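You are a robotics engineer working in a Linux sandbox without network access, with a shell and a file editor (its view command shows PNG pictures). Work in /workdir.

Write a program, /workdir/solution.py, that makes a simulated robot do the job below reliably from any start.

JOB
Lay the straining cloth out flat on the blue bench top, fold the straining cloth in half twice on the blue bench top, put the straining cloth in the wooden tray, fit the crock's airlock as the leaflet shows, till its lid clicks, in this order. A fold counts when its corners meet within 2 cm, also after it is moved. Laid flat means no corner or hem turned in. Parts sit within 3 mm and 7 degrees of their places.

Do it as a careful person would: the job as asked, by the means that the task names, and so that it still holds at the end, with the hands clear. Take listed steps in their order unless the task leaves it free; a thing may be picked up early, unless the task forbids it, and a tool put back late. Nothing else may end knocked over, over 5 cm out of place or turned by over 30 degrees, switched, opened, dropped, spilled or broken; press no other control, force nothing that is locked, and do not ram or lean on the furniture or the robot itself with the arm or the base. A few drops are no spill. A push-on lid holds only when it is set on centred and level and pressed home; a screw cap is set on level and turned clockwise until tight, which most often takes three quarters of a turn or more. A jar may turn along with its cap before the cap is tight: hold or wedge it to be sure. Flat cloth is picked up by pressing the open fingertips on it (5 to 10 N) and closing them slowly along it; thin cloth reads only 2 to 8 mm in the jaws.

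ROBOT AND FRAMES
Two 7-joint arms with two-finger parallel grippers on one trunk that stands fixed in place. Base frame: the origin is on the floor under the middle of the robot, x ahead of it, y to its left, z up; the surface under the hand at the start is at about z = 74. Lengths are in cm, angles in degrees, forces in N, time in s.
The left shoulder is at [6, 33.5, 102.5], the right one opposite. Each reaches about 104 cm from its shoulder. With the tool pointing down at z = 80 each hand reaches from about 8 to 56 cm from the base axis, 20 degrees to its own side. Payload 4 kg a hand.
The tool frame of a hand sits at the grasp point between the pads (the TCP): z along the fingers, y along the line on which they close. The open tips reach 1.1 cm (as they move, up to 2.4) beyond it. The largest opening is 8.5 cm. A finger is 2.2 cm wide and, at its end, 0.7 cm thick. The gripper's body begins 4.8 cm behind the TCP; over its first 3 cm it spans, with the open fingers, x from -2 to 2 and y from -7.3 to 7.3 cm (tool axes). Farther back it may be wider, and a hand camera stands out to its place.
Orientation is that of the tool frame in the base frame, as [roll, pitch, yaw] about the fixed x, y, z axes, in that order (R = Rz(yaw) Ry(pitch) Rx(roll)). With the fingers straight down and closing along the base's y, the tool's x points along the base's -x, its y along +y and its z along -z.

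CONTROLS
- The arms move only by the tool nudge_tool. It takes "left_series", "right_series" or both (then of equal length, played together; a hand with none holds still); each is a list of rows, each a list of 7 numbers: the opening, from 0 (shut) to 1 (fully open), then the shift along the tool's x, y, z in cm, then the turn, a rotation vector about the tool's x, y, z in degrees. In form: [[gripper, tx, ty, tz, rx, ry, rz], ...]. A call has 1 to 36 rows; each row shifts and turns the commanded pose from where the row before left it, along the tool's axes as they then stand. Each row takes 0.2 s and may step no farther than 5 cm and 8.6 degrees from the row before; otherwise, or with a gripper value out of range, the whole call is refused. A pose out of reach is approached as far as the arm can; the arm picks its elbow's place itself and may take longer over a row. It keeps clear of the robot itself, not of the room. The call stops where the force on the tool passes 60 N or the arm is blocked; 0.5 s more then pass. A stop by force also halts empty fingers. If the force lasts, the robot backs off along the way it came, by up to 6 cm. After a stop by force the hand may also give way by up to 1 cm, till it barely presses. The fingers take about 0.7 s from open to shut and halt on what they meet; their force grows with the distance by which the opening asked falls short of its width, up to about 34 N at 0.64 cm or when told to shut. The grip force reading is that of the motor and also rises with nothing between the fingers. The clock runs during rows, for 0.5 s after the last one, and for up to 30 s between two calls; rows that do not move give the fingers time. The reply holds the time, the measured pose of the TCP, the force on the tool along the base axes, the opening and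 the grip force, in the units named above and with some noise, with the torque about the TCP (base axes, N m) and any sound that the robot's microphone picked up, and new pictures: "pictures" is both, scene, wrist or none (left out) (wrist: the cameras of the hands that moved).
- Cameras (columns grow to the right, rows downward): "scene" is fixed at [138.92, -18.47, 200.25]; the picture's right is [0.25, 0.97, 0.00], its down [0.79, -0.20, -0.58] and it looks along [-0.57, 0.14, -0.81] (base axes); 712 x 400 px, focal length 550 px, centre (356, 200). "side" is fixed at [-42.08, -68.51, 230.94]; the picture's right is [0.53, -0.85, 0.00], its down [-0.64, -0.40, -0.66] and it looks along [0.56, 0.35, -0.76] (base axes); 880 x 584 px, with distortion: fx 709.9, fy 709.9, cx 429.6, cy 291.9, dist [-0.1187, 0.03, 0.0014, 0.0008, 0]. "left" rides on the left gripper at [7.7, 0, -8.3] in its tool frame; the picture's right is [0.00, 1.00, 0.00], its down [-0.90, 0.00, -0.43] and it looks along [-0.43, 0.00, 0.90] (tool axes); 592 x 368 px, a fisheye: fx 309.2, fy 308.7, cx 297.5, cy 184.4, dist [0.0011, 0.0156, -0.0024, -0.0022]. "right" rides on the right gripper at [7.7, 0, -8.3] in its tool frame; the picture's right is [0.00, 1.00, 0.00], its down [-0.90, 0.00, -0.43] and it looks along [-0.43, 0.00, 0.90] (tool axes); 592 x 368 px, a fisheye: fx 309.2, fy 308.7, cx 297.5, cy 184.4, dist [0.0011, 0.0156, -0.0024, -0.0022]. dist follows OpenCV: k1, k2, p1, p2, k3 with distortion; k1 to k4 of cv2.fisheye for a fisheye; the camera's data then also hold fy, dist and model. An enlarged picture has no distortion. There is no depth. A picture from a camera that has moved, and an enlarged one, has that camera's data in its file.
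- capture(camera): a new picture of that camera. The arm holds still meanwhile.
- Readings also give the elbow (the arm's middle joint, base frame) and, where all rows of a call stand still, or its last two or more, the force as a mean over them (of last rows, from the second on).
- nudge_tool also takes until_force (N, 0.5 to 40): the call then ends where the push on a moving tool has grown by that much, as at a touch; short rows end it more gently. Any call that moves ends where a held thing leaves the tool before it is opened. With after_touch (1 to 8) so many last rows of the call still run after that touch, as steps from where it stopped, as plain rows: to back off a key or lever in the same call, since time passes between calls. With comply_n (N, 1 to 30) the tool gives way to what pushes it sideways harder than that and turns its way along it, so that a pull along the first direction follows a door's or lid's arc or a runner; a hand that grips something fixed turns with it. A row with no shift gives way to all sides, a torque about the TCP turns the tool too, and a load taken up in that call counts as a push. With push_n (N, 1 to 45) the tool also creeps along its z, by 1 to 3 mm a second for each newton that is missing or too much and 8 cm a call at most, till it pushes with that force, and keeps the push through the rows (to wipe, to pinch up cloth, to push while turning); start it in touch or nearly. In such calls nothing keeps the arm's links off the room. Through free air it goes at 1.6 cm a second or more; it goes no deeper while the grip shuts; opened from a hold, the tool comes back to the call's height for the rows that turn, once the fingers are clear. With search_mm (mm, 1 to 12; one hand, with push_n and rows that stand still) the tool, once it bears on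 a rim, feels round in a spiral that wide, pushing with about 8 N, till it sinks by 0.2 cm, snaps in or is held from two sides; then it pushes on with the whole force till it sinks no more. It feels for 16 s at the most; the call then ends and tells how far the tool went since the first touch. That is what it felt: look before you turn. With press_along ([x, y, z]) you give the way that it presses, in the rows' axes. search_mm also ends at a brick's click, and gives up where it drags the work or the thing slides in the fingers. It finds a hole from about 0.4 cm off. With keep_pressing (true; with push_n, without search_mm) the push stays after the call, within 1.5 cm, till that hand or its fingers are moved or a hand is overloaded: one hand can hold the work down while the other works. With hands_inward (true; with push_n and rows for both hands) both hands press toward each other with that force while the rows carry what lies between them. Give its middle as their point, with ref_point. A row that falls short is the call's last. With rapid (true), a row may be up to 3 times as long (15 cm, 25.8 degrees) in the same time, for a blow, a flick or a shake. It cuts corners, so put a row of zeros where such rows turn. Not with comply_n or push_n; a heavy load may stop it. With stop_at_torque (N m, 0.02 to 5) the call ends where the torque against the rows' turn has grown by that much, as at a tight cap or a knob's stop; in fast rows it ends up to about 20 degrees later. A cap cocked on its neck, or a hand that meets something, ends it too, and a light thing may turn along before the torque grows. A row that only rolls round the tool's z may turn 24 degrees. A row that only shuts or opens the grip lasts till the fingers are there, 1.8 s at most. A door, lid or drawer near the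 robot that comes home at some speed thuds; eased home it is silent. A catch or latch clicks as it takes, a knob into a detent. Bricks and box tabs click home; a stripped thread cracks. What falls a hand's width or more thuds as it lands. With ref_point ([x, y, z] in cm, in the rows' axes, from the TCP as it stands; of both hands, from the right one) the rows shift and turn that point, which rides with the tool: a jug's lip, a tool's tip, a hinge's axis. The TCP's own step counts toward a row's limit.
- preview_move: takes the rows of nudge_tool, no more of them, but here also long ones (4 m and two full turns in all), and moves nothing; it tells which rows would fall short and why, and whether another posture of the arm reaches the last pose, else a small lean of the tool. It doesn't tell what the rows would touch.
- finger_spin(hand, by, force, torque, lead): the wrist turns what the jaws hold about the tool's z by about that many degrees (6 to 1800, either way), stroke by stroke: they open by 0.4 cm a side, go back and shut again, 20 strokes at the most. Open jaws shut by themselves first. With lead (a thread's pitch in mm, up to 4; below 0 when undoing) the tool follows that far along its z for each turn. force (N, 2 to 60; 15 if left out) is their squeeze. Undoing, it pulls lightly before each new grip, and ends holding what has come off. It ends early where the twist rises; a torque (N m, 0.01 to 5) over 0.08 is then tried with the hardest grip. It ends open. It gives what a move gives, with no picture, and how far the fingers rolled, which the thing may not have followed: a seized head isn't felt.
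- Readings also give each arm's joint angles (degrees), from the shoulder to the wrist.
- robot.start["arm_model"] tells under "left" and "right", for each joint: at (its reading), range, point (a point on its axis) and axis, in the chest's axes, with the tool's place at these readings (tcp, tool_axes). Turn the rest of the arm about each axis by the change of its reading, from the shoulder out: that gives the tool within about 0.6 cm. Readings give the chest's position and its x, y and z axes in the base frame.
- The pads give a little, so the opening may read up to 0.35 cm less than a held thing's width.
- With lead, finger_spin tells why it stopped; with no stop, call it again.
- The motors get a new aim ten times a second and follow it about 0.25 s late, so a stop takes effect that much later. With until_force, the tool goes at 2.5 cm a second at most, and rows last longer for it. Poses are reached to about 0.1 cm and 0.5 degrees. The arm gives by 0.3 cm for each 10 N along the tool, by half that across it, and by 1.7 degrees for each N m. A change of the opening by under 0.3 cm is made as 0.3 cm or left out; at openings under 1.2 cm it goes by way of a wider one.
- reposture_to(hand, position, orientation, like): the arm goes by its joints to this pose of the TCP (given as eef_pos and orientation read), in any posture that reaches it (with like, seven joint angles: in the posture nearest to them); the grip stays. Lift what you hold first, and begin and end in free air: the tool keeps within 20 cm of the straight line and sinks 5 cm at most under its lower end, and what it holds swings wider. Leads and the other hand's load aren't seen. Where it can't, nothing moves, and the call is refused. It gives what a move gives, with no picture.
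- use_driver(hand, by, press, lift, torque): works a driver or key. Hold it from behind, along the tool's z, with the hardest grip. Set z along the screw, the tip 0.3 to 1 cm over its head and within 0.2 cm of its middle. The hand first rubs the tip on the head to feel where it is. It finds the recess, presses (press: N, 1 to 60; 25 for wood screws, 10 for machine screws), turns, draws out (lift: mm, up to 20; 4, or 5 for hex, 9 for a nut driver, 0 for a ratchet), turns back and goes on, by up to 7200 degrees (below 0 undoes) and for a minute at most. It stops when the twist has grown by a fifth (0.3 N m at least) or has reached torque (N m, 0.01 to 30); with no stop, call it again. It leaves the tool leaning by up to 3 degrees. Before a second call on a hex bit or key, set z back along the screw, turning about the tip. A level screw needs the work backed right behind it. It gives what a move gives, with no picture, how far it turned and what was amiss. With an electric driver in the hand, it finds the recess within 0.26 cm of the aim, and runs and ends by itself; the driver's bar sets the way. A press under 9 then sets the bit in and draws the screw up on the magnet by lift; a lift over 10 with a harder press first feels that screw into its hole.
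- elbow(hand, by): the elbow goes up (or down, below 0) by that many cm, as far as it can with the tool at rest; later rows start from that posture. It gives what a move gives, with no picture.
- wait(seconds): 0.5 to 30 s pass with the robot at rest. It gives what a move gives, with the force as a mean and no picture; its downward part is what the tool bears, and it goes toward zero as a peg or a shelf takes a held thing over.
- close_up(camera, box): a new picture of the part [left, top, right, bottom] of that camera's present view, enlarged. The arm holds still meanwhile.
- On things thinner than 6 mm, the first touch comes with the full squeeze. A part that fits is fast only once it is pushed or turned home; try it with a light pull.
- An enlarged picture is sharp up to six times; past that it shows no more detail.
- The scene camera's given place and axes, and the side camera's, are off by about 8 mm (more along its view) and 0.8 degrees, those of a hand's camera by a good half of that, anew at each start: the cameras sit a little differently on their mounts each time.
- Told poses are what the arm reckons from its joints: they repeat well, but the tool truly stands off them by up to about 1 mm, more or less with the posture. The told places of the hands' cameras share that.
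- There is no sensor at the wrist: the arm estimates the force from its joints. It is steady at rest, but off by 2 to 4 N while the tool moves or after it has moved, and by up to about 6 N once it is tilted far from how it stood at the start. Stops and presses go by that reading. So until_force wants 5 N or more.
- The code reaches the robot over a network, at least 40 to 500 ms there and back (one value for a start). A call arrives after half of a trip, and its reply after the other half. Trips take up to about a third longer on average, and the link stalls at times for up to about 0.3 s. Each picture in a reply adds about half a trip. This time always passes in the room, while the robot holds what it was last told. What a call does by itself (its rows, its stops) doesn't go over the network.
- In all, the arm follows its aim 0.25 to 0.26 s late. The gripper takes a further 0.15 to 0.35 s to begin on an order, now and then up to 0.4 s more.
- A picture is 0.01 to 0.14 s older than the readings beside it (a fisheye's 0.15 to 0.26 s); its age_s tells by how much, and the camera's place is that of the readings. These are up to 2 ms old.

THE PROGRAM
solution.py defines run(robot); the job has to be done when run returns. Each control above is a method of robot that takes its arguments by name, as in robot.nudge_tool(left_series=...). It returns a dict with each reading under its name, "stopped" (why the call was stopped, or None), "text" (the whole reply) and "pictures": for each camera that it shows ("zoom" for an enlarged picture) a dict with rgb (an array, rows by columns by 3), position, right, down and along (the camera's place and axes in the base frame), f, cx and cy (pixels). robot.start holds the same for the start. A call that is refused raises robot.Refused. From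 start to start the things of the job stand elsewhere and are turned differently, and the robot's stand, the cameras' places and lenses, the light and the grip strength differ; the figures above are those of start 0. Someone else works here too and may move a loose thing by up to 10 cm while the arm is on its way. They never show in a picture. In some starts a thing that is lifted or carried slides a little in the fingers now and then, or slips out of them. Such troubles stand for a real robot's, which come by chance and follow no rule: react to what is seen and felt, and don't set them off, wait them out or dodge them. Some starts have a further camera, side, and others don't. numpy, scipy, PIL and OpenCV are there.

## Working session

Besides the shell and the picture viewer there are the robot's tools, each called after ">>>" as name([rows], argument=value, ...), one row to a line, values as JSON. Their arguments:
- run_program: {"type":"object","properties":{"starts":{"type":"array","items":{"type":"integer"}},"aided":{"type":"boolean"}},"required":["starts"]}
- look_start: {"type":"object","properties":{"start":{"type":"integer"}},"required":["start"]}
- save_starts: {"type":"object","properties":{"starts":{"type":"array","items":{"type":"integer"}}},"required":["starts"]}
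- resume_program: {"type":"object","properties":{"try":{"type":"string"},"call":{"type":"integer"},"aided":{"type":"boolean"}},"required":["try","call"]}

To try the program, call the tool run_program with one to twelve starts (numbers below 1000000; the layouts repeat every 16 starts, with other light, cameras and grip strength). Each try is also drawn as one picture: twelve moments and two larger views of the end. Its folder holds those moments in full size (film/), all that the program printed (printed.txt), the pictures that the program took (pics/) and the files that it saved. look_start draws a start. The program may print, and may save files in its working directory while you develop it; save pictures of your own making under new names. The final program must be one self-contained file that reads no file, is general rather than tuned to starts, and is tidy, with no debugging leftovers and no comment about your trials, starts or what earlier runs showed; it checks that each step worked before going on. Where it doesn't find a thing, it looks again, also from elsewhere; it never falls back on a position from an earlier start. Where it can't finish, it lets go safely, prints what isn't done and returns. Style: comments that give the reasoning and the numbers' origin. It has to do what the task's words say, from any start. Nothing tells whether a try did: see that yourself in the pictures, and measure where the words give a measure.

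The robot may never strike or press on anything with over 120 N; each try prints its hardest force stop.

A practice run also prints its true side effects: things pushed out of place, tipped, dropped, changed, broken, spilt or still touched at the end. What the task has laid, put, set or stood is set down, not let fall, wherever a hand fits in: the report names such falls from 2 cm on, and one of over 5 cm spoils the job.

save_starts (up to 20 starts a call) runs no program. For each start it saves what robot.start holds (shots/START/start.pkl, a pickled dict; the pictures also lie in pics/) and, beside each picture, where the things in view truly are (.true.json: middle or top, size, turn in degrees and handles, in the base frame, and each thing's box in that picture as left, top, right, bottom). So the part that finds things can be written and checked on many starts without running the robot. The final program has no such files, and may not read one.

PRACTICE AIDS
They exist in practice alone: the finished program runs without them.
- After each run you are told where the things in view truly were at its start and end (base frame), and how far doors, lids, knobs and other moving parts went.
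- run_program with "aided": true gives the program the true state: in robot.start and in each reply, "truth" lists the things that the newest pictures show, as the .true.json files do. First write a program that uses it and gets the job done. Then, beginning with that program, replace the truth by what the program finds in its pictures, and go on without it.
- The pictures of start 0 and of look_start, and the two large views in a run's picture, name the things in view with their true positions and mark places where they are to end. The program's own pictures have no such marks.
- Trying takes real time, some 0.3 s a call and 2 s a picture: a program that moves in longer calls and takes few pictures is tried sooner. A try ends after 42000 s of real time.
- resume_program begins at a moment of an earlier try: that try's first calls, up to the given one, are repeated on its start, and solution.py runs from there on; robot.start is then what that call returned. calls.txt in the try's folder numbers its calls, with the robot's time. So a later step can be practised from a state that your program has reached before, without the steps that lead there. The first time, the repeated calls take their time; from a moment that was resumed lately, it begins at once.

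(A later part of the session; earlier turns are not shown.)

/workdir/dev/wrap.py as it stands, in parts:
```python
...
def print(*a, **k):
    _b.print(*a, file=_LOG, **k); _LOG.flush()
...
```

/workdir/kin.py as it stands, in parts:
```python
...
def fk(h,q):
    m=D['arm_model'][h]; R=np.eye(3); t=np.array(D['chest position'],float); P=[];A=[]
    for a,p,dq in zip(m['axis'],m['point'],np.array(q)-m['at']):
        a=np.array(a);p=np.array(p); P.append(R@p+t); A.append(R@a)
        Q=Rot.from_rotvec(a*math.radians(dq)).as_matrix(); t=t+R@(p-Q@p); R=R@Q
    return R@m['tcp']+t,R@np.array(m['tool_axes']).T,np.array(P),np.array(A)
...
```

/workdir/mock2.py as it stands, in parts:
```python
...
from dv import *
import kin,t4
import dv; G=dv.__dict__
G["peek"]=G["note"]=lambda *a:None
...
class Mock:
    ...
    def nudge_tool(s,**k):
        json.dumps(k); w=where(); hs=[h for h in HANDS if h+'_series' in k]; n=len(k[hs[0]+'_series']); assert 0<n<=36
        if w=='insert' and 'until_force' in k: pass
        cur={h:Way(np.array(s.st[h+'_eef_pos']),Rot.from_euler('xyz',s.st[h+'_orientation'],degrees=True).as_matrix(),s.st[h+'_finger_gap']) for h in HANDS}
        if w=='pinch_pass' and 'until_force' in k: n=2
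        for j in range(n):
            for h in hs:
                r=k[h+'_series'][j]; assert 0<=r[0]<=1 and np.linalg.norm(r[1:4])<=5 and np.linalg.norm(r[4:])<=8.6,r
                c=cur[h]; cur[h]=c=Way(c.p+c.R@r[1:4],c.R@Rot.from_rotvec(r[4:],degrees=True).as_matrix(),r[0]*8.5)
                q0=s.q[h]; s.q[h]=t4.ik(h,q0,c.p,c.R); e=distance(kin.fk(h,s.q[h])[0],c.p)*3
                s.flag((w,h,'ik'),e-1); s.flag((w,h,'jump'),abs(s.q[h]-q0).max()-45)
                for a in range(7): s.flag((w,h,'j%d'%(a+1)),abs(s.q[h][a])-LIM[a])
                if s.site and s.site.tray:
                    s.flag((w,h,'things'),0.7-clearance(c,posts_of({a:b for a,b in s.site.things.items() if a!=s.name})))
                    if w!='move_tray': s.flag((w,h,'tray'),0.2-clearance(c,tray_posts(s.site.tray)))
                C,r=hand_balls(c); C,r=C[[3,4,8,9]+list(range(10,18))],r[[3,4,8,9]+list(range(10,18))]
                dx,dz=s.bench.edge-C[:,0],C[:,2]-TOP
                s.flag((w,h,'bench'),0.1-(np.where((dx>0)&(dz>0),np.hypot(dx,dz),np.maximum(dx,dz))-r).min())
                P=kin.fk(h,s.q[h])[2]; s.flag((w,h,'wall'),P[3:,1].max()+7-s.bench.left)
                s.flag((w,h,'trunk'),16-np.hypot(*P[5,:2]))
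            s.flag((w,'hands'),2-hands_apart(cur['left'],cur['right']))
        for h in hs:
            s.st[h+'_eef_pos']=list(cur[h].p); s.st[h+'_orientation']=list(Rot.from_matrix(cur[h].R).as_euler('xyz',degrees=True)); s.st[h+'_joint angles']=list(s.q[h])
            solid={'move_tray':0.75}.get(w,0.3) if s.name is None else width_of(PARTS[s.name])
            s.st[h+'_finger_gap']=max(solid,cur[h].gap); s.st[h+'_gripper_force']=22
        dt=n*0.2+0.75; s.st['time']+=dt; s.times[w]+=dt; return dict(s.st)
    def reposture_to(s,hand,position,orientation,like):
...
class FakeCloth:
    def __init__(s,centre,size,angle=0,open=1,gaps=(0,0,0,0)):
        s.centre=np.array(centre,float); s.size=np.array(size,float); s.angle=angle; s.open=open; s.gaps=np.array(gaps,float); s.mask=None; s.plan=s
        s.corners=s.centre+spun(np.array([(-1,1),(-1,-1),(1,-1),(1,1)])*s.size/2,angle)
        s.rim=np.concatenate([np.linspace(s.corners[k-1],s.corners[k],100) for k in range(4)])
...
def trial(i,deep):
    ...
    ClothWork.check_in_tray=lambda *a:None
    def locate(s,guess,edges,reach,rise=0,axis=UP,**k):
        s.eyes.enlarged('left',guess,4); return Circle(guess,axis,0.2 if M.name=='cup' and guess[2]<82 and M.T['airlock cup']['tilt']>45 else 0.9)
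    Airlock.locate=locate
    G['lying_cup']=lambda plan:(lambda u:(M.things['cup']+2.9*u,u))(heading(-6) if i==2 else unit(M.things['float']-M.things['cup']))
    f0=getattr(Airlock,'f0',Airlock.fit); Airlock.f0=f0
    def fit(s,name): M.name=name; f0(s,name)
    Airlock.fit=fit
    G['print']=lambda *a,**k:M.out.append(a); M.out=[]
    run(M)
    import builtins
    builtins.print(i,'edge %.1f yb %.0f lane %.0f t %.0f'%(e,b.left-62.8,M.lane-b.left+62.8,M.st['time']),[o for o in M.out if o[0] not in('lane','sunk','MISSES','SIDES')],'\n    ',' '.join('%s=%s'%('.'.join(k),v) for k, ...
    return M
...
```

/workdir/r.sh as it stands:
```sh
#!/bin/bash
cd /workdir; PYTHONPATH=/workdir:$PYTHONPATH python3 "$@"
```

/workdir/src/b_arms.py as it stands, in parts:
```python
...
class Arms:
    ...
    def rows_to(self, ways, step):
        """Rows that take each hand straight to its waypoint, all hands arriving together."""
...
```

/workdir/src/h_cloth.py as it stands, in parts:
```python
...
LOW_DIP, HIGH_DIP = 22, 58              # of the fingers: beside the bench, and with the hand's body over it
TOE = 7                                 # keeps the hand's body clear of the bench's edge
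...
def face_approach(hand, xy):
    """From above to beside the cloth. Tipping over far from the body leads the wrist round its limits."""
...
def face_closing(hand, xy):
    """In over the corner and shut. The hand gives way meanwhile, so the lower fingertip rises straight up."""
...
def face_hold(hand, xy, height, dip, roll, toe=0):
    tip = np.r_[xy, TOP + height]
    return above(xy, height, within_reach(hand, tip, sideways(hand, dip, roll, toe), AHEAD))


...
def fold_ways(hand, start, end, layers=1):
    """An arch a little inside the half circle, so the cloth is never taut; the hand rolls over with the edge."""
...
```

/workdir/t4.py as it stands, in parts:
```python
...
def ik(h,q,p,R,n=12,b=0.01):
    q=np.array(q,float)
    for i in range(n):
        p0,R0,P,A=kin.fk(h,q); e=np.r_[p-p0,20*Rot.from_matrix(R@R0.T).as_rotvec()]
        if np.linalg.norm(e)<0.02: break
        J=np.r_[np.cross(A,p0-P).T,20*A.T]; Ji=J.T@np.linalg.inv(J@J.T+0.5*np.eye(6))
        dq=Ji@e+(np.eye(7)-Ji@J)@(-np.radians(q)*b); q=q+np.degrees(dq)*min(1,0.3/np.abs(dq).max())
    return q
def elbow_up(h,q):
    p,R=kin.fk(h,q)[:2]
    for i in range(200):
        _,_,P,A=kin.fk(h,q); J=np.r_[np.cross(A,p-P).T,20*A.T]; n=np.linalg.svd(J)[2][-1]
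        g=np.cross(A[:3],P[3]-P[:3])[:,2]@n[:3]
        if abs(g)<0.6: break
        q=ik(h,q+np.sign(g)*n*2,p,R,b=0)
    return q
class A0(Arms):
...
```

```bash
cd /workdir; python3 - <<'E'
s=open('mock2.py').read()
s=s.replace("s.mask=None; s.plan=s","s.mask=np.zeros((2,2),bool); s.points=np.zeros((2,2,2)); s.plan=s")
open('mock2.py','w').write(s)
E
time OMP_NUM_THREADS=1 ./r.sh mock2.py 1 0 1 2 3
```

```text
0 edge 37.2 yb -10 lane -13 t 1947 [('Laying the cloth flat:', Trouble('the left hand did not get where it should')), ('Laying the cloth flat:', Trouble('the left hand did not get where it should')), ('Laying the cloth flat:', Trouble('the left hand did not get where it should')), ('Laying the cloth flat:', Trouble('the left hand did not get where it should')), ('Laying the cloth flat:', Trouble('the left hand did not get where it should')), ('Laying the cloth flat:', Trouble('the left hand did not get where it should')), ('Laying the cloth flat:', Trouble('the left hand did not get where it should')), ('Laying the cloth flat:', Trouble('the left hand did not get where it should')), ('Laying the cloth flat:', Trouble('the left hand did not get where it should')), ('Laying the cloth flat:', Trouble('the left hand did not get where it should')), ('Laying the cloth flat:', Trouble('the left hand did not get where it should')), ('Laying the cloth flat:', Trouble('the left hand did not get where it should')), ('Laying the cloth flat:', Trouble('the left hand did not get where it should')), ('Laying the cloth flat:', Trouble('the left hand did not get where it should')), ('Starting over with the cloth:', Trouble('the cloth would not lie flat')), ('Laying the cloth flat:', Trouble('the left hand did not get where it should')), ('Laying the cloth flat:', Trouble('the left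 hand did not get where it should')), ('Laying the cloth flat:', Trouble('the left hand did not get where it should')), ('Laying the cloth flat:', Trouble('the left hand did not get where it should')), ('Laying the cloth flat:', Trouble('the left hand did not get where it should')), ('Laying the cloth flat:', Trouble('the left hand did not get where it should')), ('Laying the cloth flat:', Trouble('the left hand did not get where it should')), ('Laying the cloth flat:', Trouble('the left hand did not get where it should')), ('Laying the cloth flat:', Trouble('the left hand did not get where it should')), ('Laying the cloth flat:', Trouble('the left hand did not get where it should')), ('Laying the cloth flat:', Trouble('the left hand did not get where it should')), ('Laying the cloth flat:', Trouble('the left hand did not get where it should')), ('Laying the cloth flat:', Trouble('the left hand did not get where it should')), ('Laying the cloth flat:', Trouble('the left hand did not get where it should')), ('Starting over with the cloth:', Trouble('the cloth would not lie flat')), ('Laying the cloth flat:', Trouble('the left hand did not get where it should')), ('Laying the cloth flat:', Trouble('the left hand did not get where it should')), ('Laying the cloth flat:', Trouble('the left hand did not get where it should')), ('Laying the cloth flat:', Trouble('the left hand did not get where it should')), ('Laying the cloth flat:', Trouble('the left hand did not get where it should')), ('Laying the cloth flat:', Trouble('the left hand did not get where it should')), ('Laying the cloth flat:', Trouble('the left hand did not get where it should')), ('Laying the cloth flat:', Trouble('the left hand did not get where it should')), ('Laying the cloth flat:', Trouble('the left hand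 did not get where it should')), ('Laying the cloth flat:', Trouble('the left hand did not get where it should')), ('Laying the cloth flat:', Trouble('the left hand did not get where it should')), ('Laying the cloth flat:', Trouble('the left hand did not get where it should')), ('Laying the cloth flat:', Trouble('the left hand did not get where it should')), ('Laying the cloth flat:', Trouble('the left hand did not get where it should')), ('Starting over with the cloth:', Trouble('the cloth would not lie flat')), ('Stopped: three goes at the cloth failed. Not done: lay the cloth flat, fold it twice, put it in the tray, fit the ring, fit the bung, fit the cup, fit the float, fit the lid.',)] 
     
2 edge 37.2 yb -5 lane -17 t 1947 [('Laying the cloth flat:', Trouble('the left hand did not get where it should')), ('Laying the cloth flat:', Trouble('the left hand did not get where it should')), ('Laying the cloth flat:', Trouble('the left hand did not get where it should')), ('Laying the cloth flat:', Trouble('the left hand did not get where it should')), ('Laying the cloth flat:', Trouble('the left hand did not get where it should')), ('Laying the cloth flat:', Trouble('the left hand did not get where it should')), ('Laying the cloth flat:', Trouble('the left hand did not get where it should')), ('Laying the cloth flat:', Trouble('the left hand did not get where it should')), ('Laying the cloth flat:', Trouble('the left hand did not get where it should')), ('Laying the cloth flat:', Trouble('the left hand did not get where it should')), ('Laying the cloth flat:', Trouble('the left hand did not get where it should')), ('Laying the cloth flat:', Trouble('the left hand did not get where it should')), ('Laying the cloth flat:', Trouble('the left hand did not get where it should')),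 ('Laying the cloth flat:', Trouble('the left hand did not get where it should')), ('Starting over with the cloth:', Trouble('the cloth would not lie flat')), ('Laying the cloth flat:', Trouble('the left hand did not get where it should')), ('Laying the cloth flat:', Trouble('the left hand did not get where it should')), ('Laying the cloth flat:', Trouble('the left hand did not get where it should')), ('Laying the cloth flat:', Trouble('the left hand did not get where it should')), ('Laying the cloth flat:', Trouble('the left hand did not get where it should')), ('Laying the cloth flat:', Trouble('the left hand did not get where it should')), ('Laying the cloth flat:', Trouble('the left hand did not get where it should')), ('Laying the cloth flat:', Trouble('the left hand did not get where it should')), ('Laying the cloth flat:', Trouble('the left hand did not get where it should')), ('Laying the cloth flat:', Trouble('the left hand did not get where it should')), ('Laying the cloth flat:', Trouble('the left hand did not get where it should')), ('Laying the cloth flat:', Trouble('the left hand did not get where it should')), ('Laying the cloth flat:', Trouble('the left hand did not get where it should')), ('Laying the cloth flat:', Trouble('the left hand did not get where it should')), ('Starting over with the cloth:', Trouble('the cloth would not lie flat')), ('Laying the cloth flat:', Trouble('the left hand did not get where it should')), ('Laying the cloth flat:', Trouble('the left hand did not get where it should')), ('Laying the cloth flat:', Trouble('the left hand did not get where it should')), ('Laying the cloth flat:', Trouble('the left hand did not get where it should')), ('Laying the cloth flat:', Trouble('the left hand did not get where it should')), ('Laying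 the cloth flat:', Trouble('the left hand did not get where it should')), ('Laying the cloth flat:', Trouble('the left hand did not get where it should')), ('Laying the cloth flat:', Trouble('the left hand did not get where it should')), ('Laying the cloth flat:', Trouble('the left hand did not get where it should')), ('Laying the cloth flat:', Trouble('the left hand did not get where it should')), ('Laying the cloth flat:', Trouble('the left hand did not get where it should')), ('Laying the cloth flat:', Trouble('the left hand did not get where it should')), ('Laying the cloth flat:', Trouble('the left hand did not get where it should')), ('Laying the cloth flat:', Trouble('the left hand did not get where it should')), ('Starting over with the cloth:', Trouble('the cloth would not lie flat')), ('Stopped: three goes at the cloth failed. Not done: lay the cloth flat, fold it twice, put it in the tray, fit the ring, fit the bung, fit the cup, fit the float, fit the lid.',)] 
     
1 edge 32.2 yb 0 lane -16 t 1932 [('Laying the cloth flat:', Trouble('the left hand did not get where it should')), ('Laying the cloth flat:', Trouble('the left hand did not get where it should')), ('Laying the cloth flat:', Trouble('the left hand did not get where it should')), ('Laying the cloth flat:', Trouble('the left hand did not get where it should')), ('Laying the cloth flat:', Trouble('the left hand did not get where it should')), ('Laying the cloth flat:', Trouble('the left hand did not get where it should')), ('Laying the cloth flat:', Trouble('the left hand did not get where it should')), ('Laying the cloth flat:', Trouble('the left hand did not get where it should')), ('Laying the cloth flat:', Trouble('the left hand did not get where it should')), ('Laying the cloth flat:', Trouble('the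 left hand did not get where it should')), ('Laying the cloth flat:', Trouble('the left hand did not get where it should')), ('Laying the cloth flat:', Trouble('the left hand did not get where it should')), ('Laying the cloth flat:', Trouble('the left hand did not get where it should')), ('Laying the cloth flat:', Trouble('the left hand did not get where it should')), ('Starting over with the cloth:', Trouble('the cloth would not lie flat')), ('Laying the cloth flat:', Trouble('the left hand did not get where it should')), ('Laying the cloth flat:', Trouble('the left hand did not get where it should')), ('Laying the cloth flat:', Trouble('the left hand did not get where it should')), ('Laying the cloth flat:', Trouble('the left hand did not get where it should')), ('Laying the cloth flat:', Trouble('the left hand did not get where it should')), ('Laying the cloth flat:', Trouble('the left hand did not get where it should')), ('Laying the cloth flat:', Trouble('the left hand did not get where it should')), ('Laying the cloth flat:', Trouble('the left hand did not get where it should')), ('Laying the cloth flat:', Trouble('the left hand did not get where it should')), ('Laying the cloth flat:', Trouble('the left hand did not get where it should')), ('Laying the cloth flat:', Trouble('the left hand did not get where it should')), ('Laying the cloth flat:', Trouble('the left hand did not get where it should')), ('Laying the cloth flat:', Trouble('the left hand did not get where it should')), ('Laying the cloth flat:', Trouble('the left hand did not get where it should')), ('Starting over with the cloth:', Trouble('the cloth would not lie flat')), ('Laying the cloth flat:', Trouble('the left hand did not get where it should')), ('Laying the cloth flat:', Trouble('the left hand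 did not get where it should')), ('Laying the cloth flat:', Trouble('the left hand did not get where it should')), ('Laying the cloth flat:', Trouble('the left hand did not get where it should')), ('Laying the cloth flat:', Trouble('the left hand did not get where it should')), ('Laying the cloth flat:', Trouble('the left hand did not get where it should')), ('Laying the cloth flat:', Trouble('the left hand did not get where it should')), ('Laying the cloth flat:', Trouble('the left hand did not get where it should')), ('Laying the cloth flat:', Trouble('the left hand did not get where it should')), ('Laying the cloth flat:', Trouble('the left hand did not get where it should')), ('Laying the cloth flat:', Trouble('the left hand did not get where it should')), ('Laying the cloth flat:', Trouble('the left hand did not get where it should')), ('Laying the cloth flat:', Trouble('the left hand did not get where it should')), ('Laying the cloth flat:', Trouble('the left hand did not get where it should')), ('Starting over with the cloth:', Trouble('the cloth would not lie flat')), ('Stopped: three goes at the cloth failed. Not done: lay the cloth flat, fold it twice, put it in the tray, fit the ring, fit the bung, fit the cup, fit the float, fit the lid.',)] 
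     reposture.left.[141. -26. 123.  91.  22.  75. -22.]=1.0
3 edge 37.2 yb -5 lane -16 t 2056 [('Laying the cloth flat:', Trouble('the left hand did not get where it should')), ('Laying the cloth flat:', Trouble('the left hand did not get where it should')), ('Laying the cloth flat:', Trouble('the left hand did not get where it should')), ('Laying the cloth flat:', Trouble('the left hand did not get where it should')), ('Laying the cloth flat:', Trouble('the left hand did not get where it should')), ('Laying the cloth flat:', Trouble('the left hand did not get where it should')), ('Laying the cloth flat:', Trouble('the left hand did not get where it should')), ('Laying the cloth flat:', Trouble('the left hand did not get where it should')), ('Laying the cloth flat:', Trouble('the left hand did not get where it should')), ('Laying the cloth flat:', Trouble('the left hand did not get where it should')), ('Laying the cloth flat:', Trouble('the left hand did not get where it should')), ('Laying the cloth flat:', Trouble('the left hand did not get where it should')), ('Laying the cloth flat:', Trouble('the left hand did not get where it should')), ('Laying the cloth flat:', Trouble('the left hand did not get where it should')), ('Starting over with the cloth:', Trouble('the cloth would not lie flat')), ('Laying the cloth flat:', Trouble('the left hand did not get where it should')), ('Laying the cloth flat:', Trouble('the left hand did not get where it should')), ('Laying the cloth flat:', Trouble('the left hand did not get where it should')), ('Laying the cloth flat:', Trouble('the left hand did not get where it should')), ('Laying the cloth flat:', Trouble('the left hand did not get where it should')), ('Laying the cloth flat:', Trouble('the left hand did not get where it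 should')), ('Laying the cloth flat:', Trouble('the left hand did not get where it should')), ('Laying the cloth flat:', Trouble('the left hand did not get where it should')), ('Laying the cloth flat:', Trouble('the left hand did not get where it should')), ('Laying the cloth flat:', Trouble('the left hand did not get where it should')), ('Laying the cloth flat:', Trouble('the left hand did not get where it should')), ('Laying the cloth flat:', Trouble('the left hand did not get where it should')), ('Laying the cloth flat:', Trouble('the left hand did not get where it should')), ('Laying the cloth flat:', Trouble('the left hand did not get where it should')), ('Starting over with the cloth:', Trouble('the cloth would not lie flat')), ('Laying the cloth flat:', Trouble('the left hand did not get where it should')), ('Laying the cloth flat:', Trouble('the left hand did not get where it should')), ('Laying the cloth flat:', Trouble('the left hand did not get where it should')), ('Laying the cloth flat:', Trouble('the left hand did not get where it should')), ('Laying the cloth flat:', Trouble('the left hand did not get where it should')), ('Laying the cloth flat:', Trouble('the left hand did not get where it should')), ('Laying the cloth flat:', Trouble('the left hand did not get where it should')), ('Laying the cloth flat:', Trouble('the left hand did not get where it should')), ('Laying the cloth flat:', Trouble('the left hand did not get where it should')), ('Laying the cloth flat:', Trouble('the left hand did not get where it should')), ('Laying the cloth flat:', Trouble('the left hand did not get where it should')), ('Laying the cloth flat:', Trouble('the left hand did not get where it should')), ('Laying the cloth flat:', Trouble('the left hand did not get where it should')),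 ('Laying the cloth flat:', Trouble('the left hand did not get where it should')), ('Starting over with the cloth:', Trouble('the cloth would not lie flat')), ('Stopped: three goes at the cloth failed. Not done: lay the cloth flat, fold it twice, put it in the tray, fit the ring, fit the bung, fit the cup, fit the float, fit the lid.',)] 
     
{'survey': 7, 'measure_edge': 2, 'see_tray': 15, 'move_tray': 25, 'see_cloth': 161, 'pinch': 595, 'pinch_pass': 395, 'lay_down': 408, 'let_go': 103, 'rest': 191, 'reshuffle': 7, 'run': 2}
real	1m36.623s
user	3m8.057s
sys	0m0.168s
```

```bash
cd /workdir; python3 - <<'E'
s=open('mock2.py').read()
s=s.replace("if w=='pinch_pass' and 'until_force' in k: n=2","s.st['stopped']=None\n        if w=='pinch_pass' and 'until_force' in k: n=max(1,n-3); s.st['stopped']='touch'")
s=s.replace("[o for o in M.out if o[0] not in('lane','sunk','MISSES','SIDES')]","[o for o in M.out if o[0] not in('lane','sunk','MISSES','SIDES')][:3]")
s=s.replace("s.st['time']+=dt; s.times[w]+=dt;","s.st['time']+=dt; s.times[w]+=dt; assert s.st['time']<900,s.out[:5];")
open('mock2.py','w').write(s)
E
time OMP_NUM_THREADS=1 ./r.sh mock2.py 1 0 1 2 3 2>&1 | cut -c1-1200
```

```text
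0 edge 37.2 yb -10 lane -13 t 547 [('Done.',)] 
     take_corners.left.wall=2.5 face_pass.right.j6=0.1 fold.left.wall=0.6 rest.left.wall=10.8 reposture.left.[ -39.   59. -106.   88. -121. -105.  122.]=1.0 put_in_tray.left.tray=0.4 put_in_tray.right.tray=0.4 let_go_of_faces.left.tray=0.9 let_go_of_faces.right.tray=0.9 reposture.left.[ -40.   55. -101.   88. -125. -100.  126.]=1.0 insert.left.things=1.1 seat_home.left.things=0.5 push.left.things=1.0
2 edge 37.2 yb -5 lane -17 t 558 [('Done.',)] 
     let_go.right.tray=0.3 face_pass.right.j6=0.1 let_go_of_faces.right.tray=1.1 let_go_of_faces.left.things=0.6 put_in_tray.left.tray=0.4 put_in_tray.right.tray=0.4 let_go_of_faces.left.tray=0.9 insert.left.things=1.1 seat_home.left.things=0.5 push.left.things=1.0
1 edge 32.2 yb 0 lane -16 t 556 [('Done.',)] 
     reposture.left.[141. -26. 123.  91.  22.  75. -22.]=1.0 let_go.right.tray=0.3 face_pass.right.tray=0.2 let_go_of_faces.right.tray=1.2 put_in_tray.left.tray=0.4 put_in_tray.right.tray=0.4 let_go_of_faces.left.tray=0.9 insert.left.things=1.1 seat_home.left.things=0.5 push.left.things=1.0
3 edge 37.2 yb -5 lane -16 t 551 [('Done.',)] 
     face_pass.right.j6=0.1 let_go_of_faces.right.tray=0.9 put_in_tray.left.tray=0.4 put_in_tray.right.tray=0.4 let_go_of_faces.left.tray=0.9 insert.left.things=1.1 seat_home.left.things=0.5 push.left.things=1.0
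{'survey': 7, 'measure_edge': 2, 'see_tray': 15, 'move_tray': 37, 'see_cloth': 49, 'pinch': 47, 'pinch_pass': 59, 'let_go': 9, 'slide': 55, 'take_corners': 38, 'face_pass': 13, 'let_go_of_faces': 25, 'rest': 19, 'fold': 15, 'put_in_tray': 13, 'see_things': 4, 'reach_standing': 13, 'pick': 24, 'fit': 16, 'sight': 6, 'insert': 24, 'seat_home': 16, 'push': 11, 'run': 2}
real	0m23.137s
user	0m45.402s
sys	0m0.092s
```

```bash
cd /workdir; python3 - <<'E'
s=open('mock2.py').read()
s=s.replace("        dt=n*0.2+0.75;","        if os.environ.get('V'): print('%-16s'%w,*['%s %s p%s ey%.0f'%(h[0],s.q[h].round().astype(int).tolist(),cur[h].p.round().astype(int).tolist(),kin.fk(h,s.q[h])[2][3,1]) for h in hs])\n        dt=n*0.2+0.75;")
s=s.replace("    G['print']=lambda","    G['print']=lambda").replace("import kin,t4\n","import kin,t4,builtins\n").replace("if os.environ.get('V'): print(","if os.environ.get('V'): builtins.print(")
open('mock2.py','w').write(s)
E
V=1 OMP_NUM_THREADS=1 ./r.sh mock2.py 1 0 2>&1 | cut -c1-200 | sed -n 66,150p
```

```text
face_pass        l [22, 72, 7, 43, -44, 49, -147] p[77, -7, 77] ey18 r [-15, 72, 12, 41, -47, 74, -115] p[77, -39, 77] ey-44
let_go_of_faces  l [21, 66, 7, 48, -43, 51, -146] p[76, -5, 81] ey20 r [-18, 70, 11, 39, -45, 79, -117] p[76, -41, 81] ey-46
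let_go_of_faces  l [19, 71, 7, 38, -41, 54, -149] p[79, -4, 80] ey20 r [-19, 76, 8, 26, -42, 82, -122] p[79, -41, 80] ey-47
let_go_of_faces  l [17, 61, 6, 45, -41, 55, -147] p[78, -2, 90] ey22 r [-21, 62, 5, 41, -42, 75, -113] p[78, -43, 90] ey-47
rest             l [-5, 19, -10, 89, 3, 72, -6] p[49, 31, 102] ey35 r [-7, 19, -13, 89, 4, 73, -7] p[49, -31, 102] ey-35
see_cloth        l [-5, 19, -10, 89, 3, 72, -6] p[49, 31, 102] ey35 r [-33, 35, -31, 47, -8, 104, 95] p[56, -38, 115] ey-47
slide            l [37, 48, -12, 85, 3, 41, -46] p[45, -10, 79] ey15 r [-19, 35, -10, 114, -8, 33, 18] p[45, -36, 79] ey-41
slide            l [37, 50, -12, 85, 3, 38, -46] p[45, -10, 77] ey14 r [-19, 38, -10, 115, -8, 29, 18] p[45, -36, 77] ey-42
slide            l [40, 48, -11, 91, 2, 34, -48] p[42, -10, 77] ey14 r [-21, 36, -11, 121, -8, 25, 20] p[42, -36, 77] ey-43
slide            l [38, 41, -11, 92, 1, 41, -46] p[42, -8, 83] ey17 r [-24, 28, -11, 118, -8, 37, 21] p[42, -38, 83] ey-42
see_cloth        l [1, 18, -2, 89, 1, 72, -3] p[49, 31, 102] ey33 r [-32, 35, -27, 48, -11, 104, 96] p[56, -38, 115] ey-46
take_corners     l [-5, 36, -18, 80, -36, 63, 7] p[58, 7, 101] ey36 r [-41, 56, -11, 38, -27, 109, 30] p[58, -53, 101] ey-57
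take_corners     l [-9, 81, -29, 132, -126, 51, 136] p[35, -3, 74] ey40 r [-67, 72, -15, 98, -27, 70, 71] p[35, -43, 74] ey-70
take_corners     l [1, 77, -25, 130, -127, 57, 127] p[36, -6, 75] ey33 r [-66, 71, -18, 102, -28, 65, 70] p[36, -40, 75] ey-70
fold             l [-5, 49, -32, 94, -60, 41, -66] p[55, -6, 94] ey37 r [-35, 54, -1, 73, -46, 96, -51] p[55, -40, 94] ey-53
fold             l [22, 70, 4, 45, -40, 53, -151] p[73, -7, 77] ey19 r [-16, 71, 11, 43, -43, 78, -118] p[73, -39, 77] ey-44
let_go_of_faces  l [20, 65, 4, 49, -39, 55, -150] p[73, -5, 82] ey21 r [-18, 68, 10, 41, -41, 82, -120] p[73, -41, 82] ey-46
let_go_of_faces  l [19, 70, 5, 40, -38, 59, -152] p[75, -4, 80] ey21 r [-19, 75, 8, 28, -39, 86, -125] p[75, -41, 80] ey-47
let_go_of_faces  l [17, 60, 4, 46, -38, 60, -151] p[75, -2, 90] ey23 r [-21, 61, 6, 43, -39, 79, -117] p[75, -43, 90] ey-47
rest             l [-6, 19, -12, 89, 4, 72, -6] p[49, 31, 102] ey35 r [-8, 19, -14, 89, 5, 73, -7] p[49, -31, 102] ey-35
see_cloth        l [-6, 19, -12, 89, 4, 72, -6] p[49, 31, 102] ey35 r [-33, 35, -32, 47, -8, 104, 94] p[56, -38, 115] ey-47
slide            l [29, 68, -18, 41, 7, 71, 7] p[60, -11, 80] ey15 r [-5, 53, 3, 72, -13, 50, -31] p[69, -35, 79] ey-36
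slide            l [29, 69, -18, 42, 7, 68, 8] p[60, -11, 77] ey14 r [-5, 55, 2, 72, -13, 47, -30] p[69, -35, 77] ey-36
slide            l [63, 64, 13, 50, -11, 56, -98] p[45, -27, 77] ey-1 r [5, 69, -13, 42, 4, 76, 33] p[70, -18, 77] ey-30
slide            l [65, 60, 14, 49, -11, 62, -100] p[43, -28, 83] ey0 r [7, 70, -13, 28, 4, 89, 33] p[72, -18, 83] ey-29
see_cloth        l [10, 18, 10, 90, -3, 72, 1] p[49, 31, 102] ey31 r [-33, 35, -31, 47, -8, 104, 95] p[56, -38, 115] ey-47
slide            l [31, 51, -15, 88, -28, 25, -14] p[47, -16, 79] ey17 r [-28, 43, -17, 111, -29, 39, 39] p[47, -29, 79] ey-47
slide            l [30, 54, -16, 88, -28, 22, -13] p[47, -16, 77] ey16 r [-28, 46, -17, 111, -29, 36, 40] p[47, -29, 77] ey-48
slide            l [32, 51, -19, 97, -30, 15, -14] p[42, -16, 77] ey16 r [-33, 44, -20, 120, -30, 30, 44] p[42, -29, 77] ey-49
slide            l [31, 43, -17, 98, -29, 22, -16] p[42, -14, 83] ey19 r [-35, 35, -19, 117, -27, 42, 41] p[42, -31, 83] ey-47
see_cloth        l [5, 18, 3, 90, -1, 72, -1] p[49, 31, 102] ey32 r [-33, 35, -32, 47, -8, 104, 94] p[56, -38, 115] ey-47
take_corners     l [5, 37, -15, 78, -37, 59, 2] p[58, 0, 101] ey31 r [-39, 49, -15, 55, -26, 98, 28] p[58, -46, 101] ey-53
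take_corners     l [7, 78, -28, 128, -135, 58, 129] p[35, -10, 74] ey28 r [-65, 72, -18, 110, -31, 58, 74] p[35, -35, 74] ey-69
take_corners     l [15, 74, -24, 124, -136, 60, 120] p[36, -13, 75] ey23 r [-64, 72, -23, 113, -32, 52, 72] p[36, -32, 75] ey-69
fold             l [-14, 84, -88, 93, -117, -29, 15] p[52, -14, 92] ey44 r [-32, 50, -4, 88, -47, 84, -47] p[52, -32, 92] ey-51
fold             l [11, 85, -72, 41, -128, -57, -15] p[69, -14, 77] ey26 r [-8, 68, 13, 50, -42, 80, -126] p[69, -31, 77] ey-39
let_go_of_faces  l [7, 80, -74, 46, -128, -59, -18] p[68, -12, 82] ey29 r [-11, 65, 12, 49, -40, 84, -127] p[69, -34, 82] ey-41
let_go_of_faces  l [10, 83, -75, 37, -128, -63, -12] p[71, -12, 80] ey27 r [-12, 70, 10, 38, -38, 87, -131] p[71, -34, 80] ey-42
let_go_of_faces  l [5, 75, -78, 44, -128, -64, -15] p[71, -10, 90] ey31 r [-14, 60, 9, 43, -38, 88, -129] p[71, -36, 90] ey-42
rest             l [-39, 59, -106, 88, -121, -105, 122] p[49, 31, 102] ey57 r [-7, 19, -13, 89, 4, 73, -7] p[49, -31, 102] ey-35
see_cloth        l [3, 18, 0, 90, 0, 72, -2] p[49, 31, 102] ey33 r [-33, 35, -31, 47, -8, 104, 95] p[56, -38, 115] ey-47
slide            l [26, 61, -14, 62, -19, 42, -19] p[59, -16, 79] ey17 r [-21, 52, -14, 85, -24, 52, 27] p[59, -29, 79] ey-45
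slide            l [26, 63, -15, 63, -19, 40, -18] p[59, -16, 77] ey17 r [-21, 54, -14, 86, -23, 50, 28] p[59, -29, 77] ey-46
slide            l [30, 52, -21, 97, -23, 15, -19] p[42, -16, 77] ey17 r [-35, 45, -24, 120, -26, 29, 40] p[42, -29, 77] ey-51
slide            l [29, 44, -20, 98, -23, 21, -21] p[42, -14, 83] ey20 r [-38, 36, -23, 117, -24, 41, 37] p[42, -31, 83] ey-49
see_cloth        l [2, 18, -1, 89, 0, 72, -3] p[49, 31, 102] ey33 r [-35, 36, -36, 47, -5, 104, 93] p[56, -38, 115] ey-48
see_tray         l [2, 18, -1, 89, 0, 72, -3] p[49, 31, 102] ey33 r [-30, 36, -11, 54, -7, 58, 25] p[74, -57, 111] ey-46
move_tray        r [-13, 66, -5, 43, -1, 48, 13] p[85, -47, 82] ey-42
move_tray        r [-13, 68, -5, 44, -1, 44, 13] p[85, -47, 78] ey-43
move_tray        r [-13, 68, -5, 44, -1, 44, 13] p[85, -47, 78] ey-43
move_tray        r [41, 47, 18, 96, -4, 17, -27] p[62, -8, 78] ey-13
move_tray        r [42, 42, 20, 95, -3, 24, -27] p[62, -8, 84] ey-15
see_tray         l [2, 18, -1, 89, 0, 72, -3] p[49, 31, 102] ey33 r [35, 11, 22, 88, 3, 57, -16] p[56, -21, 111] ey-29
take_corners     l [4, 37, -17, 78, -36, 59, 1] p[58, 0, 101] ey32 r [-27, 48, 15, 55, -44, 105, 38] p[58, -46, 101] ey-48
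take_corners     l [7, 79, -29, 128, -135, 57, 130] p[35, -10, 74] ey29 r [-51, 69, 0, 110, -46, 68, 89] p[35, -35, 74] ey-64
take_corners     l [15, 74, -24, 124, -136, 60, 121] p[36, -13, 75] ey23 r [-52, 69, -7, 113, -46, 62, 87] p[36, -32, 75] ey-64
put_in_tray      l [-15, 63, -82, 109, -117, -14, 23] p[42, -14, 99] ey44 r [-34, 33, 3, 105, -45, 90, -12] p[42, -32, 99] ey-46
put_in_tray      l [0, 87, -107, 41, -120, -54, 93] p[78, -12, 99] ey35 r [-24, 65, -10, 41, -55, 84, -22] p[78, -30, 99] ey-49
put_in_tray      l [5, 88, -89, 62, -104, -64, 117] p[61, -13, 78] ey31 r [-18, 55, -12, 82, -23, 52, 26] p[61, -29, 78] ey-44
let_go_of_faces  l [2, 84, -89, 64, -108, -67, 117] p[61, -10, 82] ey33 r [-20, 51, -12, 80, -21, 58, 24] p[61, -32, 82] ey-45
let_go_of_faces  l [1, 76, -93, 61, -114, -75, 118] p[61, -8, 92] ey34 r [-22, 44, -12, 73, -20, 71, 20] p[61, -34, 92] ey-44
rest             l [-40, 55, -101, 88, -125, -100, 126] p[49, 31, 102] ey56 r [-2, 18, -7, 89, 2, 72, -5] p[49, -31, 102] ey-34
see_tray         l [3, 18, 0, 90, 0, 72, -2] p[49, 31, 102] ey33 r [11, 11, -9, 88, 12, 58, -23] p[56, -21, 111] ey-32
move_tray        r [20, 55, -8, 64, 7, 62, -28] p[63, -8, 81] ey-22
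move_tray        r [21, 57, -7, 65, 7, 58, -28] p[63, -8, 78] ey-21
move_tray        r [21, 57, -7, 65, 7, 58, -28] p[63, -8, 78] ey-21
move_tray        r [4, 47, -8, 90, 8, 44, -7] p[57, -25, 78] ey-31
move_tray        r [4, 41, -8, 87, 7, 52, -6] p[57, -25, 84] ey-32
see_tray         l [3, 18, 0, 90, 0, 72, -2] p[49, 31, 102] ey33 r [-11, 11, -6, 85, -1, 63, 6] p[56, -37, 112] ey-35
rest             l [3, 18, 0, 90, 0, 72, -2] p[49, 31, 102] ey33 r [-3, 18, -7, 89, 2, 72, -5] p[49, -31, 102] ey-34
see_things       l [32, 13, -6, 85, 19, 62, -43] p[52, 9, 111] ey29
see_things       l [4, 10, 1, 89, 1, 56, -3] p[58, 31, 111] ey33
reach_standing   l [-15, 21, 2, 125, -14, 26, 45] p[43, 41, 85] ey38
pick             l [-20, 32, -4, 128, -17, 12, 48] p[43, 41, 78] ey41
pick             l [-21, 35, -5, 129, -16, 8, 48] p[43, 41, 76] ey42
pick             l [-21, 35, -5, 129, -16, 8, 48] p[43, 41, 76] ey42
fit              l [19, 29, 1, 86, 3, 55, -20] p[58, 17, 95] ey27
sight            l [19, 30, 1, 88, 3, 53, -20] p[58, 17, 94] ey27
insert           l [17, 37, 1, 78, 2, 55, -18] p[63, 17, 92] ey26
insert           l [17, 39, 1, 81, 2, 51, -18] p[63, 18, 89] ey26
seat_home        l [18, 36, 1, 78, 2, 56, -18] p[62, 18, 93] ey26
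seat_home        l [19, 30, 1, 88, 3, 53, -20] p[58, 17, 94] ey27
reach_standing   l [3, 29, 2, 105, -1, 36, 0] p[55, 32, 87] ey33
pick             l [2, 36, 1, 108, -1, 26, 0] p[55, 32, 80] ey33
pick             l [2, 39, 1, 109, -1, 22, 0] p[55, 32, 78] ey33
```

```bash
cd /workdir; cat > t7.py <<'E'
from t4 import *
class A1(A0):
    def run(s,ways,tag='',v=0):
        h=s.h
        for w in ways:
            p,R=s.p[h],s.R[h]
            for r in s.rows_to({h:w},2.5)[h]:
                p,R=p+R@r[1:4],R@Rot.from_rotvec(r[4:],degrees=True).as_matrix(); s.q=ik(h,s.q,p,R); s.ey=max(s.ey,kin.fk(h,s.q)[2][3,1]); s.j6=min(s.j6,s.q[5]); s.j7=max(s.j7,abs(s.q[6]))
            if v: P=kin.fk(h,s.q)[2]; print('   %-8s'%tag,s.q,'elbow',P[3],'wrist',P[5],'p',p)
for edge,y in ((37.2,-16),):
    a=A1('left',[1,18,-2,90,0,72,-3]); a.ey=0;a.j6=99;a.j7=0; xy=np.array([edge-1.4,y]); W=face_approach('left',xy)
    a.run(W[:1],'high',1); a.q=elbow_up('left',a.q); print('   up      ',a.q)
    a.run(W[1:],'app',1); a.run(face_closing('left',xy),'grasp'); print('up',elbow_up('left',a.q)); F=fold_ways('left',xy,xy+(32.5,0)); a.run(F,'fold',1)
E
./r.sh t7.py
```

```text
   high     [  3.  38. -19.  77. -34.  58.  -0.] elbow [ 32.  32. 136.] wrist [ 58.  20. 124.] p [ 58.  -0. 101.]
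   up       [ 12.  36.  -2.  78. -45.  63.   6.]
   app      [  5.  45. -21.  91. -70.  48.  34.] elbow [ 36.  31. 132.] wrist [ 55.  18. 111.] p [ 55. -10.  97.]
   app      [ -2.  48. -32. 110. -89.  41.  63.] elbow [ 37.  35. 131.] wrist [ 46.  19. 105.] p [ 46. -10.  94.]
   app      [   6.   61.  -27.  125. -114.   47.  102.] elbow [ 43.  30. 123.] wrist [37. 18. 95.] p [ 35. -11.  83.]
   app      [  11.   69.  -22.  127. -126.   57.  115.] elbow [ 45.  26. 118.] wrist [33. 18. 90.] p [ 34. -11.  78.]
   app      [  15.   75.  -20.  128. -133.   65.  121.] elbow [ 45.  23. 114.] wrist [31. 18. 86.] p [ 35. -11.  74.]
up [  34.   70.   -1.  124. -135.   77.  101.]
   fold     [  15.   66.  -24.  125. -133.   56.   88.] elbow [ 43.  24. 120.] wrist [34. 15. 91.] p [ 36. -14.  79.]
   fold     [   5.   60.  -34.  119. -123.   40.   52.] elbow [ 42.  31. 124.] wrist [39. 15. 97.] p [ 41. -14.  85.]
   fold     [ -5.  61. -48. 108. -98.  24.   5.] elbow [ 43.  37. 123.] wrist [ 45.  15. 101.] p [ 46. -14.  89.]
   fold     [  3.  53. -34.  94. -68.  32. -61.] elbow [ 39.  32. 128.] wrist [ 52.  13. 106.] p [ 52. -14.  91.]
   fold     [  15.   53.  -15.   77.  -56.   44. -105.] elbow [ 38.  25. 128.] wrist [ 59.  10. 109.] p [ 58. -14.  90.]
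   fold     [  23.   61.   -2.   57.  -49.   55. -142.] elbow [ 40.  19. 123.] wrist [ 65.   7. 108.] p [ 64. -14.  85.]
   fold     [  29.   68.    7.   45.  -44.   58. -162.] elbow [ 40.  15. 118.] wrist [ 67.   2. 106.] p [ 67. -15.  81.]
   fold     [  30.   69.    8.   44.  -42.   55. -159.] elbow [ 40.  14. 117.] wrist [ 67.   2. 105.] p [ 68. -15.  78.]
   fold     [  30.   70.    7.   45.  -42.   54. -159.] elbow [ 41.  14. 117.] wrist [ 66.   2. 103.] p [ 68. -15.  77.]
```

```bash
cd /workdir; cat > t7.py <<'E'
from t4 import *
class A1(A0):
    def run(s,ways,tag='',v=0):
        h=s.h
        for w in ways:
            p,R=s.p[h],s.R[h]
            for r in s.rows_to({h:w},2.5)[h]:
                p,R=p+R@r[1:4],R@Rot.from_rotvec(r[4:],degrees=True).as_matrix(); s.q=ik(h,s.q,p,R); s.ey=max(s.ey,kin.fk(h,s.q)[2][3,1]); s.j6=min(s.j6,s.q[5]); s.j7=max(s.j7,abs(s.q[6]))
            if v: P=kin.fk(h,s.q)[2]; print('   %-8s'%tag,s.q,'elbow',P[3],'wrist',P[5],'p',p)
    def stat(s):
        o='ey%3d j6%4d j7%4d |'%(s.ey,s.j6,s.j7); s.ey=0;s.j6=99;s.j7=0; return o
    def up(s): s.q=elbow_up(s.h,s.q)
import copy
if __name__=='__main__':
 for edge in (32.2,37.2,42.2):
  for y in (-22,-14,-6,4):
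   for ups in ((0,),(3,),(0,3),(0,5)):
    a=A1('left',[1,18,-2,90,0,72,-3]); a.ey=0;a.j6=99;a.j7=0; xy=np.array([edge-1.4,y]); W=face_approach('left',xy)
    for k,w in enumerate(W):
        a.run([w])
        if k in ups: a.up()
    a.run(face_closing('left',xy)); o=a.stat(); b=copy.deepcopy(a)
    a.run(fold_ways('left',xy,xy+(34,0))); o+=a.stat()
    b.run([face_hold('left',xy+(1,0),6,LOW_DIP,-30,TOE),face_hold('left',xy+(6,0),23,30,-70),face_hold('left',xy+(42,2),23,30,-70),face_hold('left',xy+(25,2),1,62,0)]); o+=b.stat()
    print(edge,y,'%-7s'%(ups,),o)
E
./r.sh t7.py
```

```text
32.2 -22 (0,)    ey 33 j6  31 j7 119 |ey 37 j6 -56 j7 105 |ey 38 j6 -59 j7 108 |
32.2 -22 (3,)    ey 42 j6 -79 j7  83 |ey 36 j6 -66 j7 181 |ey 36 j6 -67 j7 123 |
32.2 -22 (0, 3)  ey 33 j6  31 j7 109 |ey 28 j6  24 j7 166 |ey 30 j6  15 j7  95 |
32.2 -22 (0, 5)  ey 33 j6  31 j7 119 |ey 26 j6  28 j7 165 |ey 28 j6  21 j7  92 |
32.2 -14 (0,)    ey 36 j6  40 j7 129 |ey 40 j6  15 j7 161 |ey 46 j6 -65 j7 114 |
32.2 -14 (3,)    ey 47 j6  11 j7 121 |ey 31 j6  35 j7 160 |ey 32 j6  30 j7 105 |
32.2 -14 (0, 3)  ey 36 j6  40 j7 117 |ey 31 j6  35 j7 160 |ey 32 j6  30 j7 105 |
32.2 -14 (0, 5)  ey 36 j6  40 j7 129 |ey 30 j6  38 j7 159 |ey 31 j6  33 j7 103 |
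32.2 -6 (0,)    ey 40 j6  46 j7 138 |ey 42 j6  32 j7 151 |ey 41 j6  27 j7 123 |
32.2 -6 (3,)    ey 48 j6  27 j7 129 |ey 35 j6  44 j7 149 |ey 35 j6  32 j7 116 |
32.2 -6 (0, 3)  ey 40 j6  46 j7 130 |ey 36 j6  44 j7 149 |ey 35 j6  32 j7 116 |
32.2 -6 (0, 5)  ey 40 j6  46 j7 138 |ey 34 j6  47 j7 149 |ey 34 j6  33 j7 115 |
32.2 4 (0,)    ey 53 j6  42 j7 141 |ey 49 j6  41 j7 140 |ey 48 j6  32 j7 129 |
32.2 4 (3,)    ey 56 j6  31 j7 135 |ey 42 j6  55 j7 138 |ey 42 j6  33 j7 124 |
32.2 4 (0, 3)  ey 51 j6  43 j7 135 |ey 42 j6  55 j7 138 |ey 42 j6  33 j7 124 |
32.2 4 (0, 5)  ey 53 j6  42 j7 140 |ey 41 j6  57 j7 138 |ey 41 j6  33 j7 123 |
37.2 -22 (0,)    ey 33 j6  31 j7 116 |ey 35 j6  10 j7 161 |ey 38 j6 -64 j7 118 |
37.2 -22 (3,)    ey 42 j6 -72 j7  89 |ey 38 j6 -60 j7 185 |ey 37 j6 -60 j7 131 |
37.2 -22 (0, 3)  ey 33 j6  31 j7 101 |ey 26 j6  31 j7 160 |ey 28 j6  23 j7  90 |
37.2 -22 (0, 5)  ey 33 j6  31 j7 116 |ey 25 j6  33 j7 160 |ey 27 j6  26 j7  89 |
37.2 -14 (0,)    ey 36 j6  40 j7 123 |ey 38 j6  24 j7 161 |ey 39 j6  13 j7 108 |
37.2 -14 (3,)    ey 47 j6  11 j7 112 |ey 31 j6  40 j7 160 |ey 31 j6  34 j7  99 |
37.2 -14 (0, 3)  ey 36 j6  40 j7 110 |ey 31 j6  40 j7 160 |ey 31 j6  34 j7  99 |
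37.2 -14 (0, 5)  ey 36 j6  40 j7 123 |ey 29 j6  42 j7 159 |ey 30 j6  37 j7  97 |
37.2 -6 (0,)    ey 40 j6  45 j7 128 |ey 42 j6  35 j7 155 |ey 41 j6  29 j7 114 |
37.2 -6 (3,)    ey 49 j6  26 j7 119 |ey 35 j6  48 j7 154 |ey 34 j6  40 j7 107 |
37.2 -6 (0, 3)  ey 40 j6  45 j7 119 |ey 35 j6  49 j7 154 |ey 34 j6  41 j7 107 |
37.2 -6 (0, 5)  ey 40 j6  45 j7 128 |ey 34 j6  51 j7 154 |ey 33 j6  41 j7 105 |
37.2 4 (0,)    ey 54 j6  41 j7 127 |ey 50 j6  40 j7 146 |ey 50 j6  38 j7 115 |
37.2 4 (3,)    ey 54 j6  36 j7 121 |ey 42 j6  56 j7 145 |ey 42 j6  41 j7 110 |
37.2 4 (0, 3)  ey 50 j6  46 j7 121 |ey 42 j6  56 j7 145 |ey 42 j6  41 j7 110 |
37.2 4 (0, 5)  ey 54 j6  41 j7 125 |ey 40 j6  59 j7 144 |ey 40 j6  41 j7 110 |
42.2 -22 (0,)    ey 33 j6  32 j7 111 |ey 33 j6  17 j7 155 |ey 38 j6 -62 j7 124 |
42.2 -22 (3,)    ey 42 j6 -66 j7  97 |ey 34 j6 -56 j7 329 |ey 37 j6 -55 j7 144 |
42.2 -22 (0, 3)  ey 33 j6  32 j7  96 |ey 26 j6  34 j7 154 |ey 26 j6  29 j7  85 |
42.2 -22 (0, 5)  ey 33 j6  32 j7 111 |ey 24 j6  34 j7 153 |ey 25 j6  31 j7  83 |
42.2 -14 (0,)    ey 36 j6  40 j7 116 |ey 37 j6  28 j7 155 |ey 37 j6  20 j7 102 |
42.2 -14 (3,)    ey 47 j6   7 j7 103 |ey 30 j6  44 j7 154 |ey 30 j6  37 j7  92 |
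42.2 -14 (0, 3)  ey 36 j6  40 j7 103 |ey 30 j6  45 j7 154 |ey 30 j6  38 j7  92 |
42.2 -14 (0, 5)  ey 36 j6  40 j7 116 |ey 28 j6  47 j7 153 |ey 29 j6  40 j7  90 |
42.2 -6 (0,)    ey 41 j6  44 j7 118 |ey 41 j6  36 j7 152 |ey 41 j6  31 j7 105 |
42.2 -6 (3,)    ey 49 j6  26 j7 108 |ey 34 j6  51 j7 151 |ey 33 j6  46 j7  97 |
42.2 -6 (0, 3)  ey 40 j6  44 j7 109 |ey 34 j6  51 j7 151 |ey 33 j6  46 j7  97 |
42.2 -6 (0, 5)  ey 41 j6  44 j7 118 |ey 33 j6  54 j7 150 |ey 32 j6  49 j7  95 |
42.2 4 (0,)    ey 54 j6  39 j7 114 |ey 50 j6  39 j7 147 |ey 50 j6  38 j7 101 |
42.2 4 (3,)    ey 52 j6  41 j7 109 |ey 41 j6  56 j7 145 |ey 41 j6  49 j7  98 |
42.2 4 (0, 3)  ey 48 j6  49 j7 109 |ey 41 j6  56 j7 145 |ey 41 j6  49 j7  98 |
42.2 4 (0, 5)  ey 54 j6  40 j7 110 |ey 39 j6  59 j7 145 |ey 40 j6  50 j7  98 |
```

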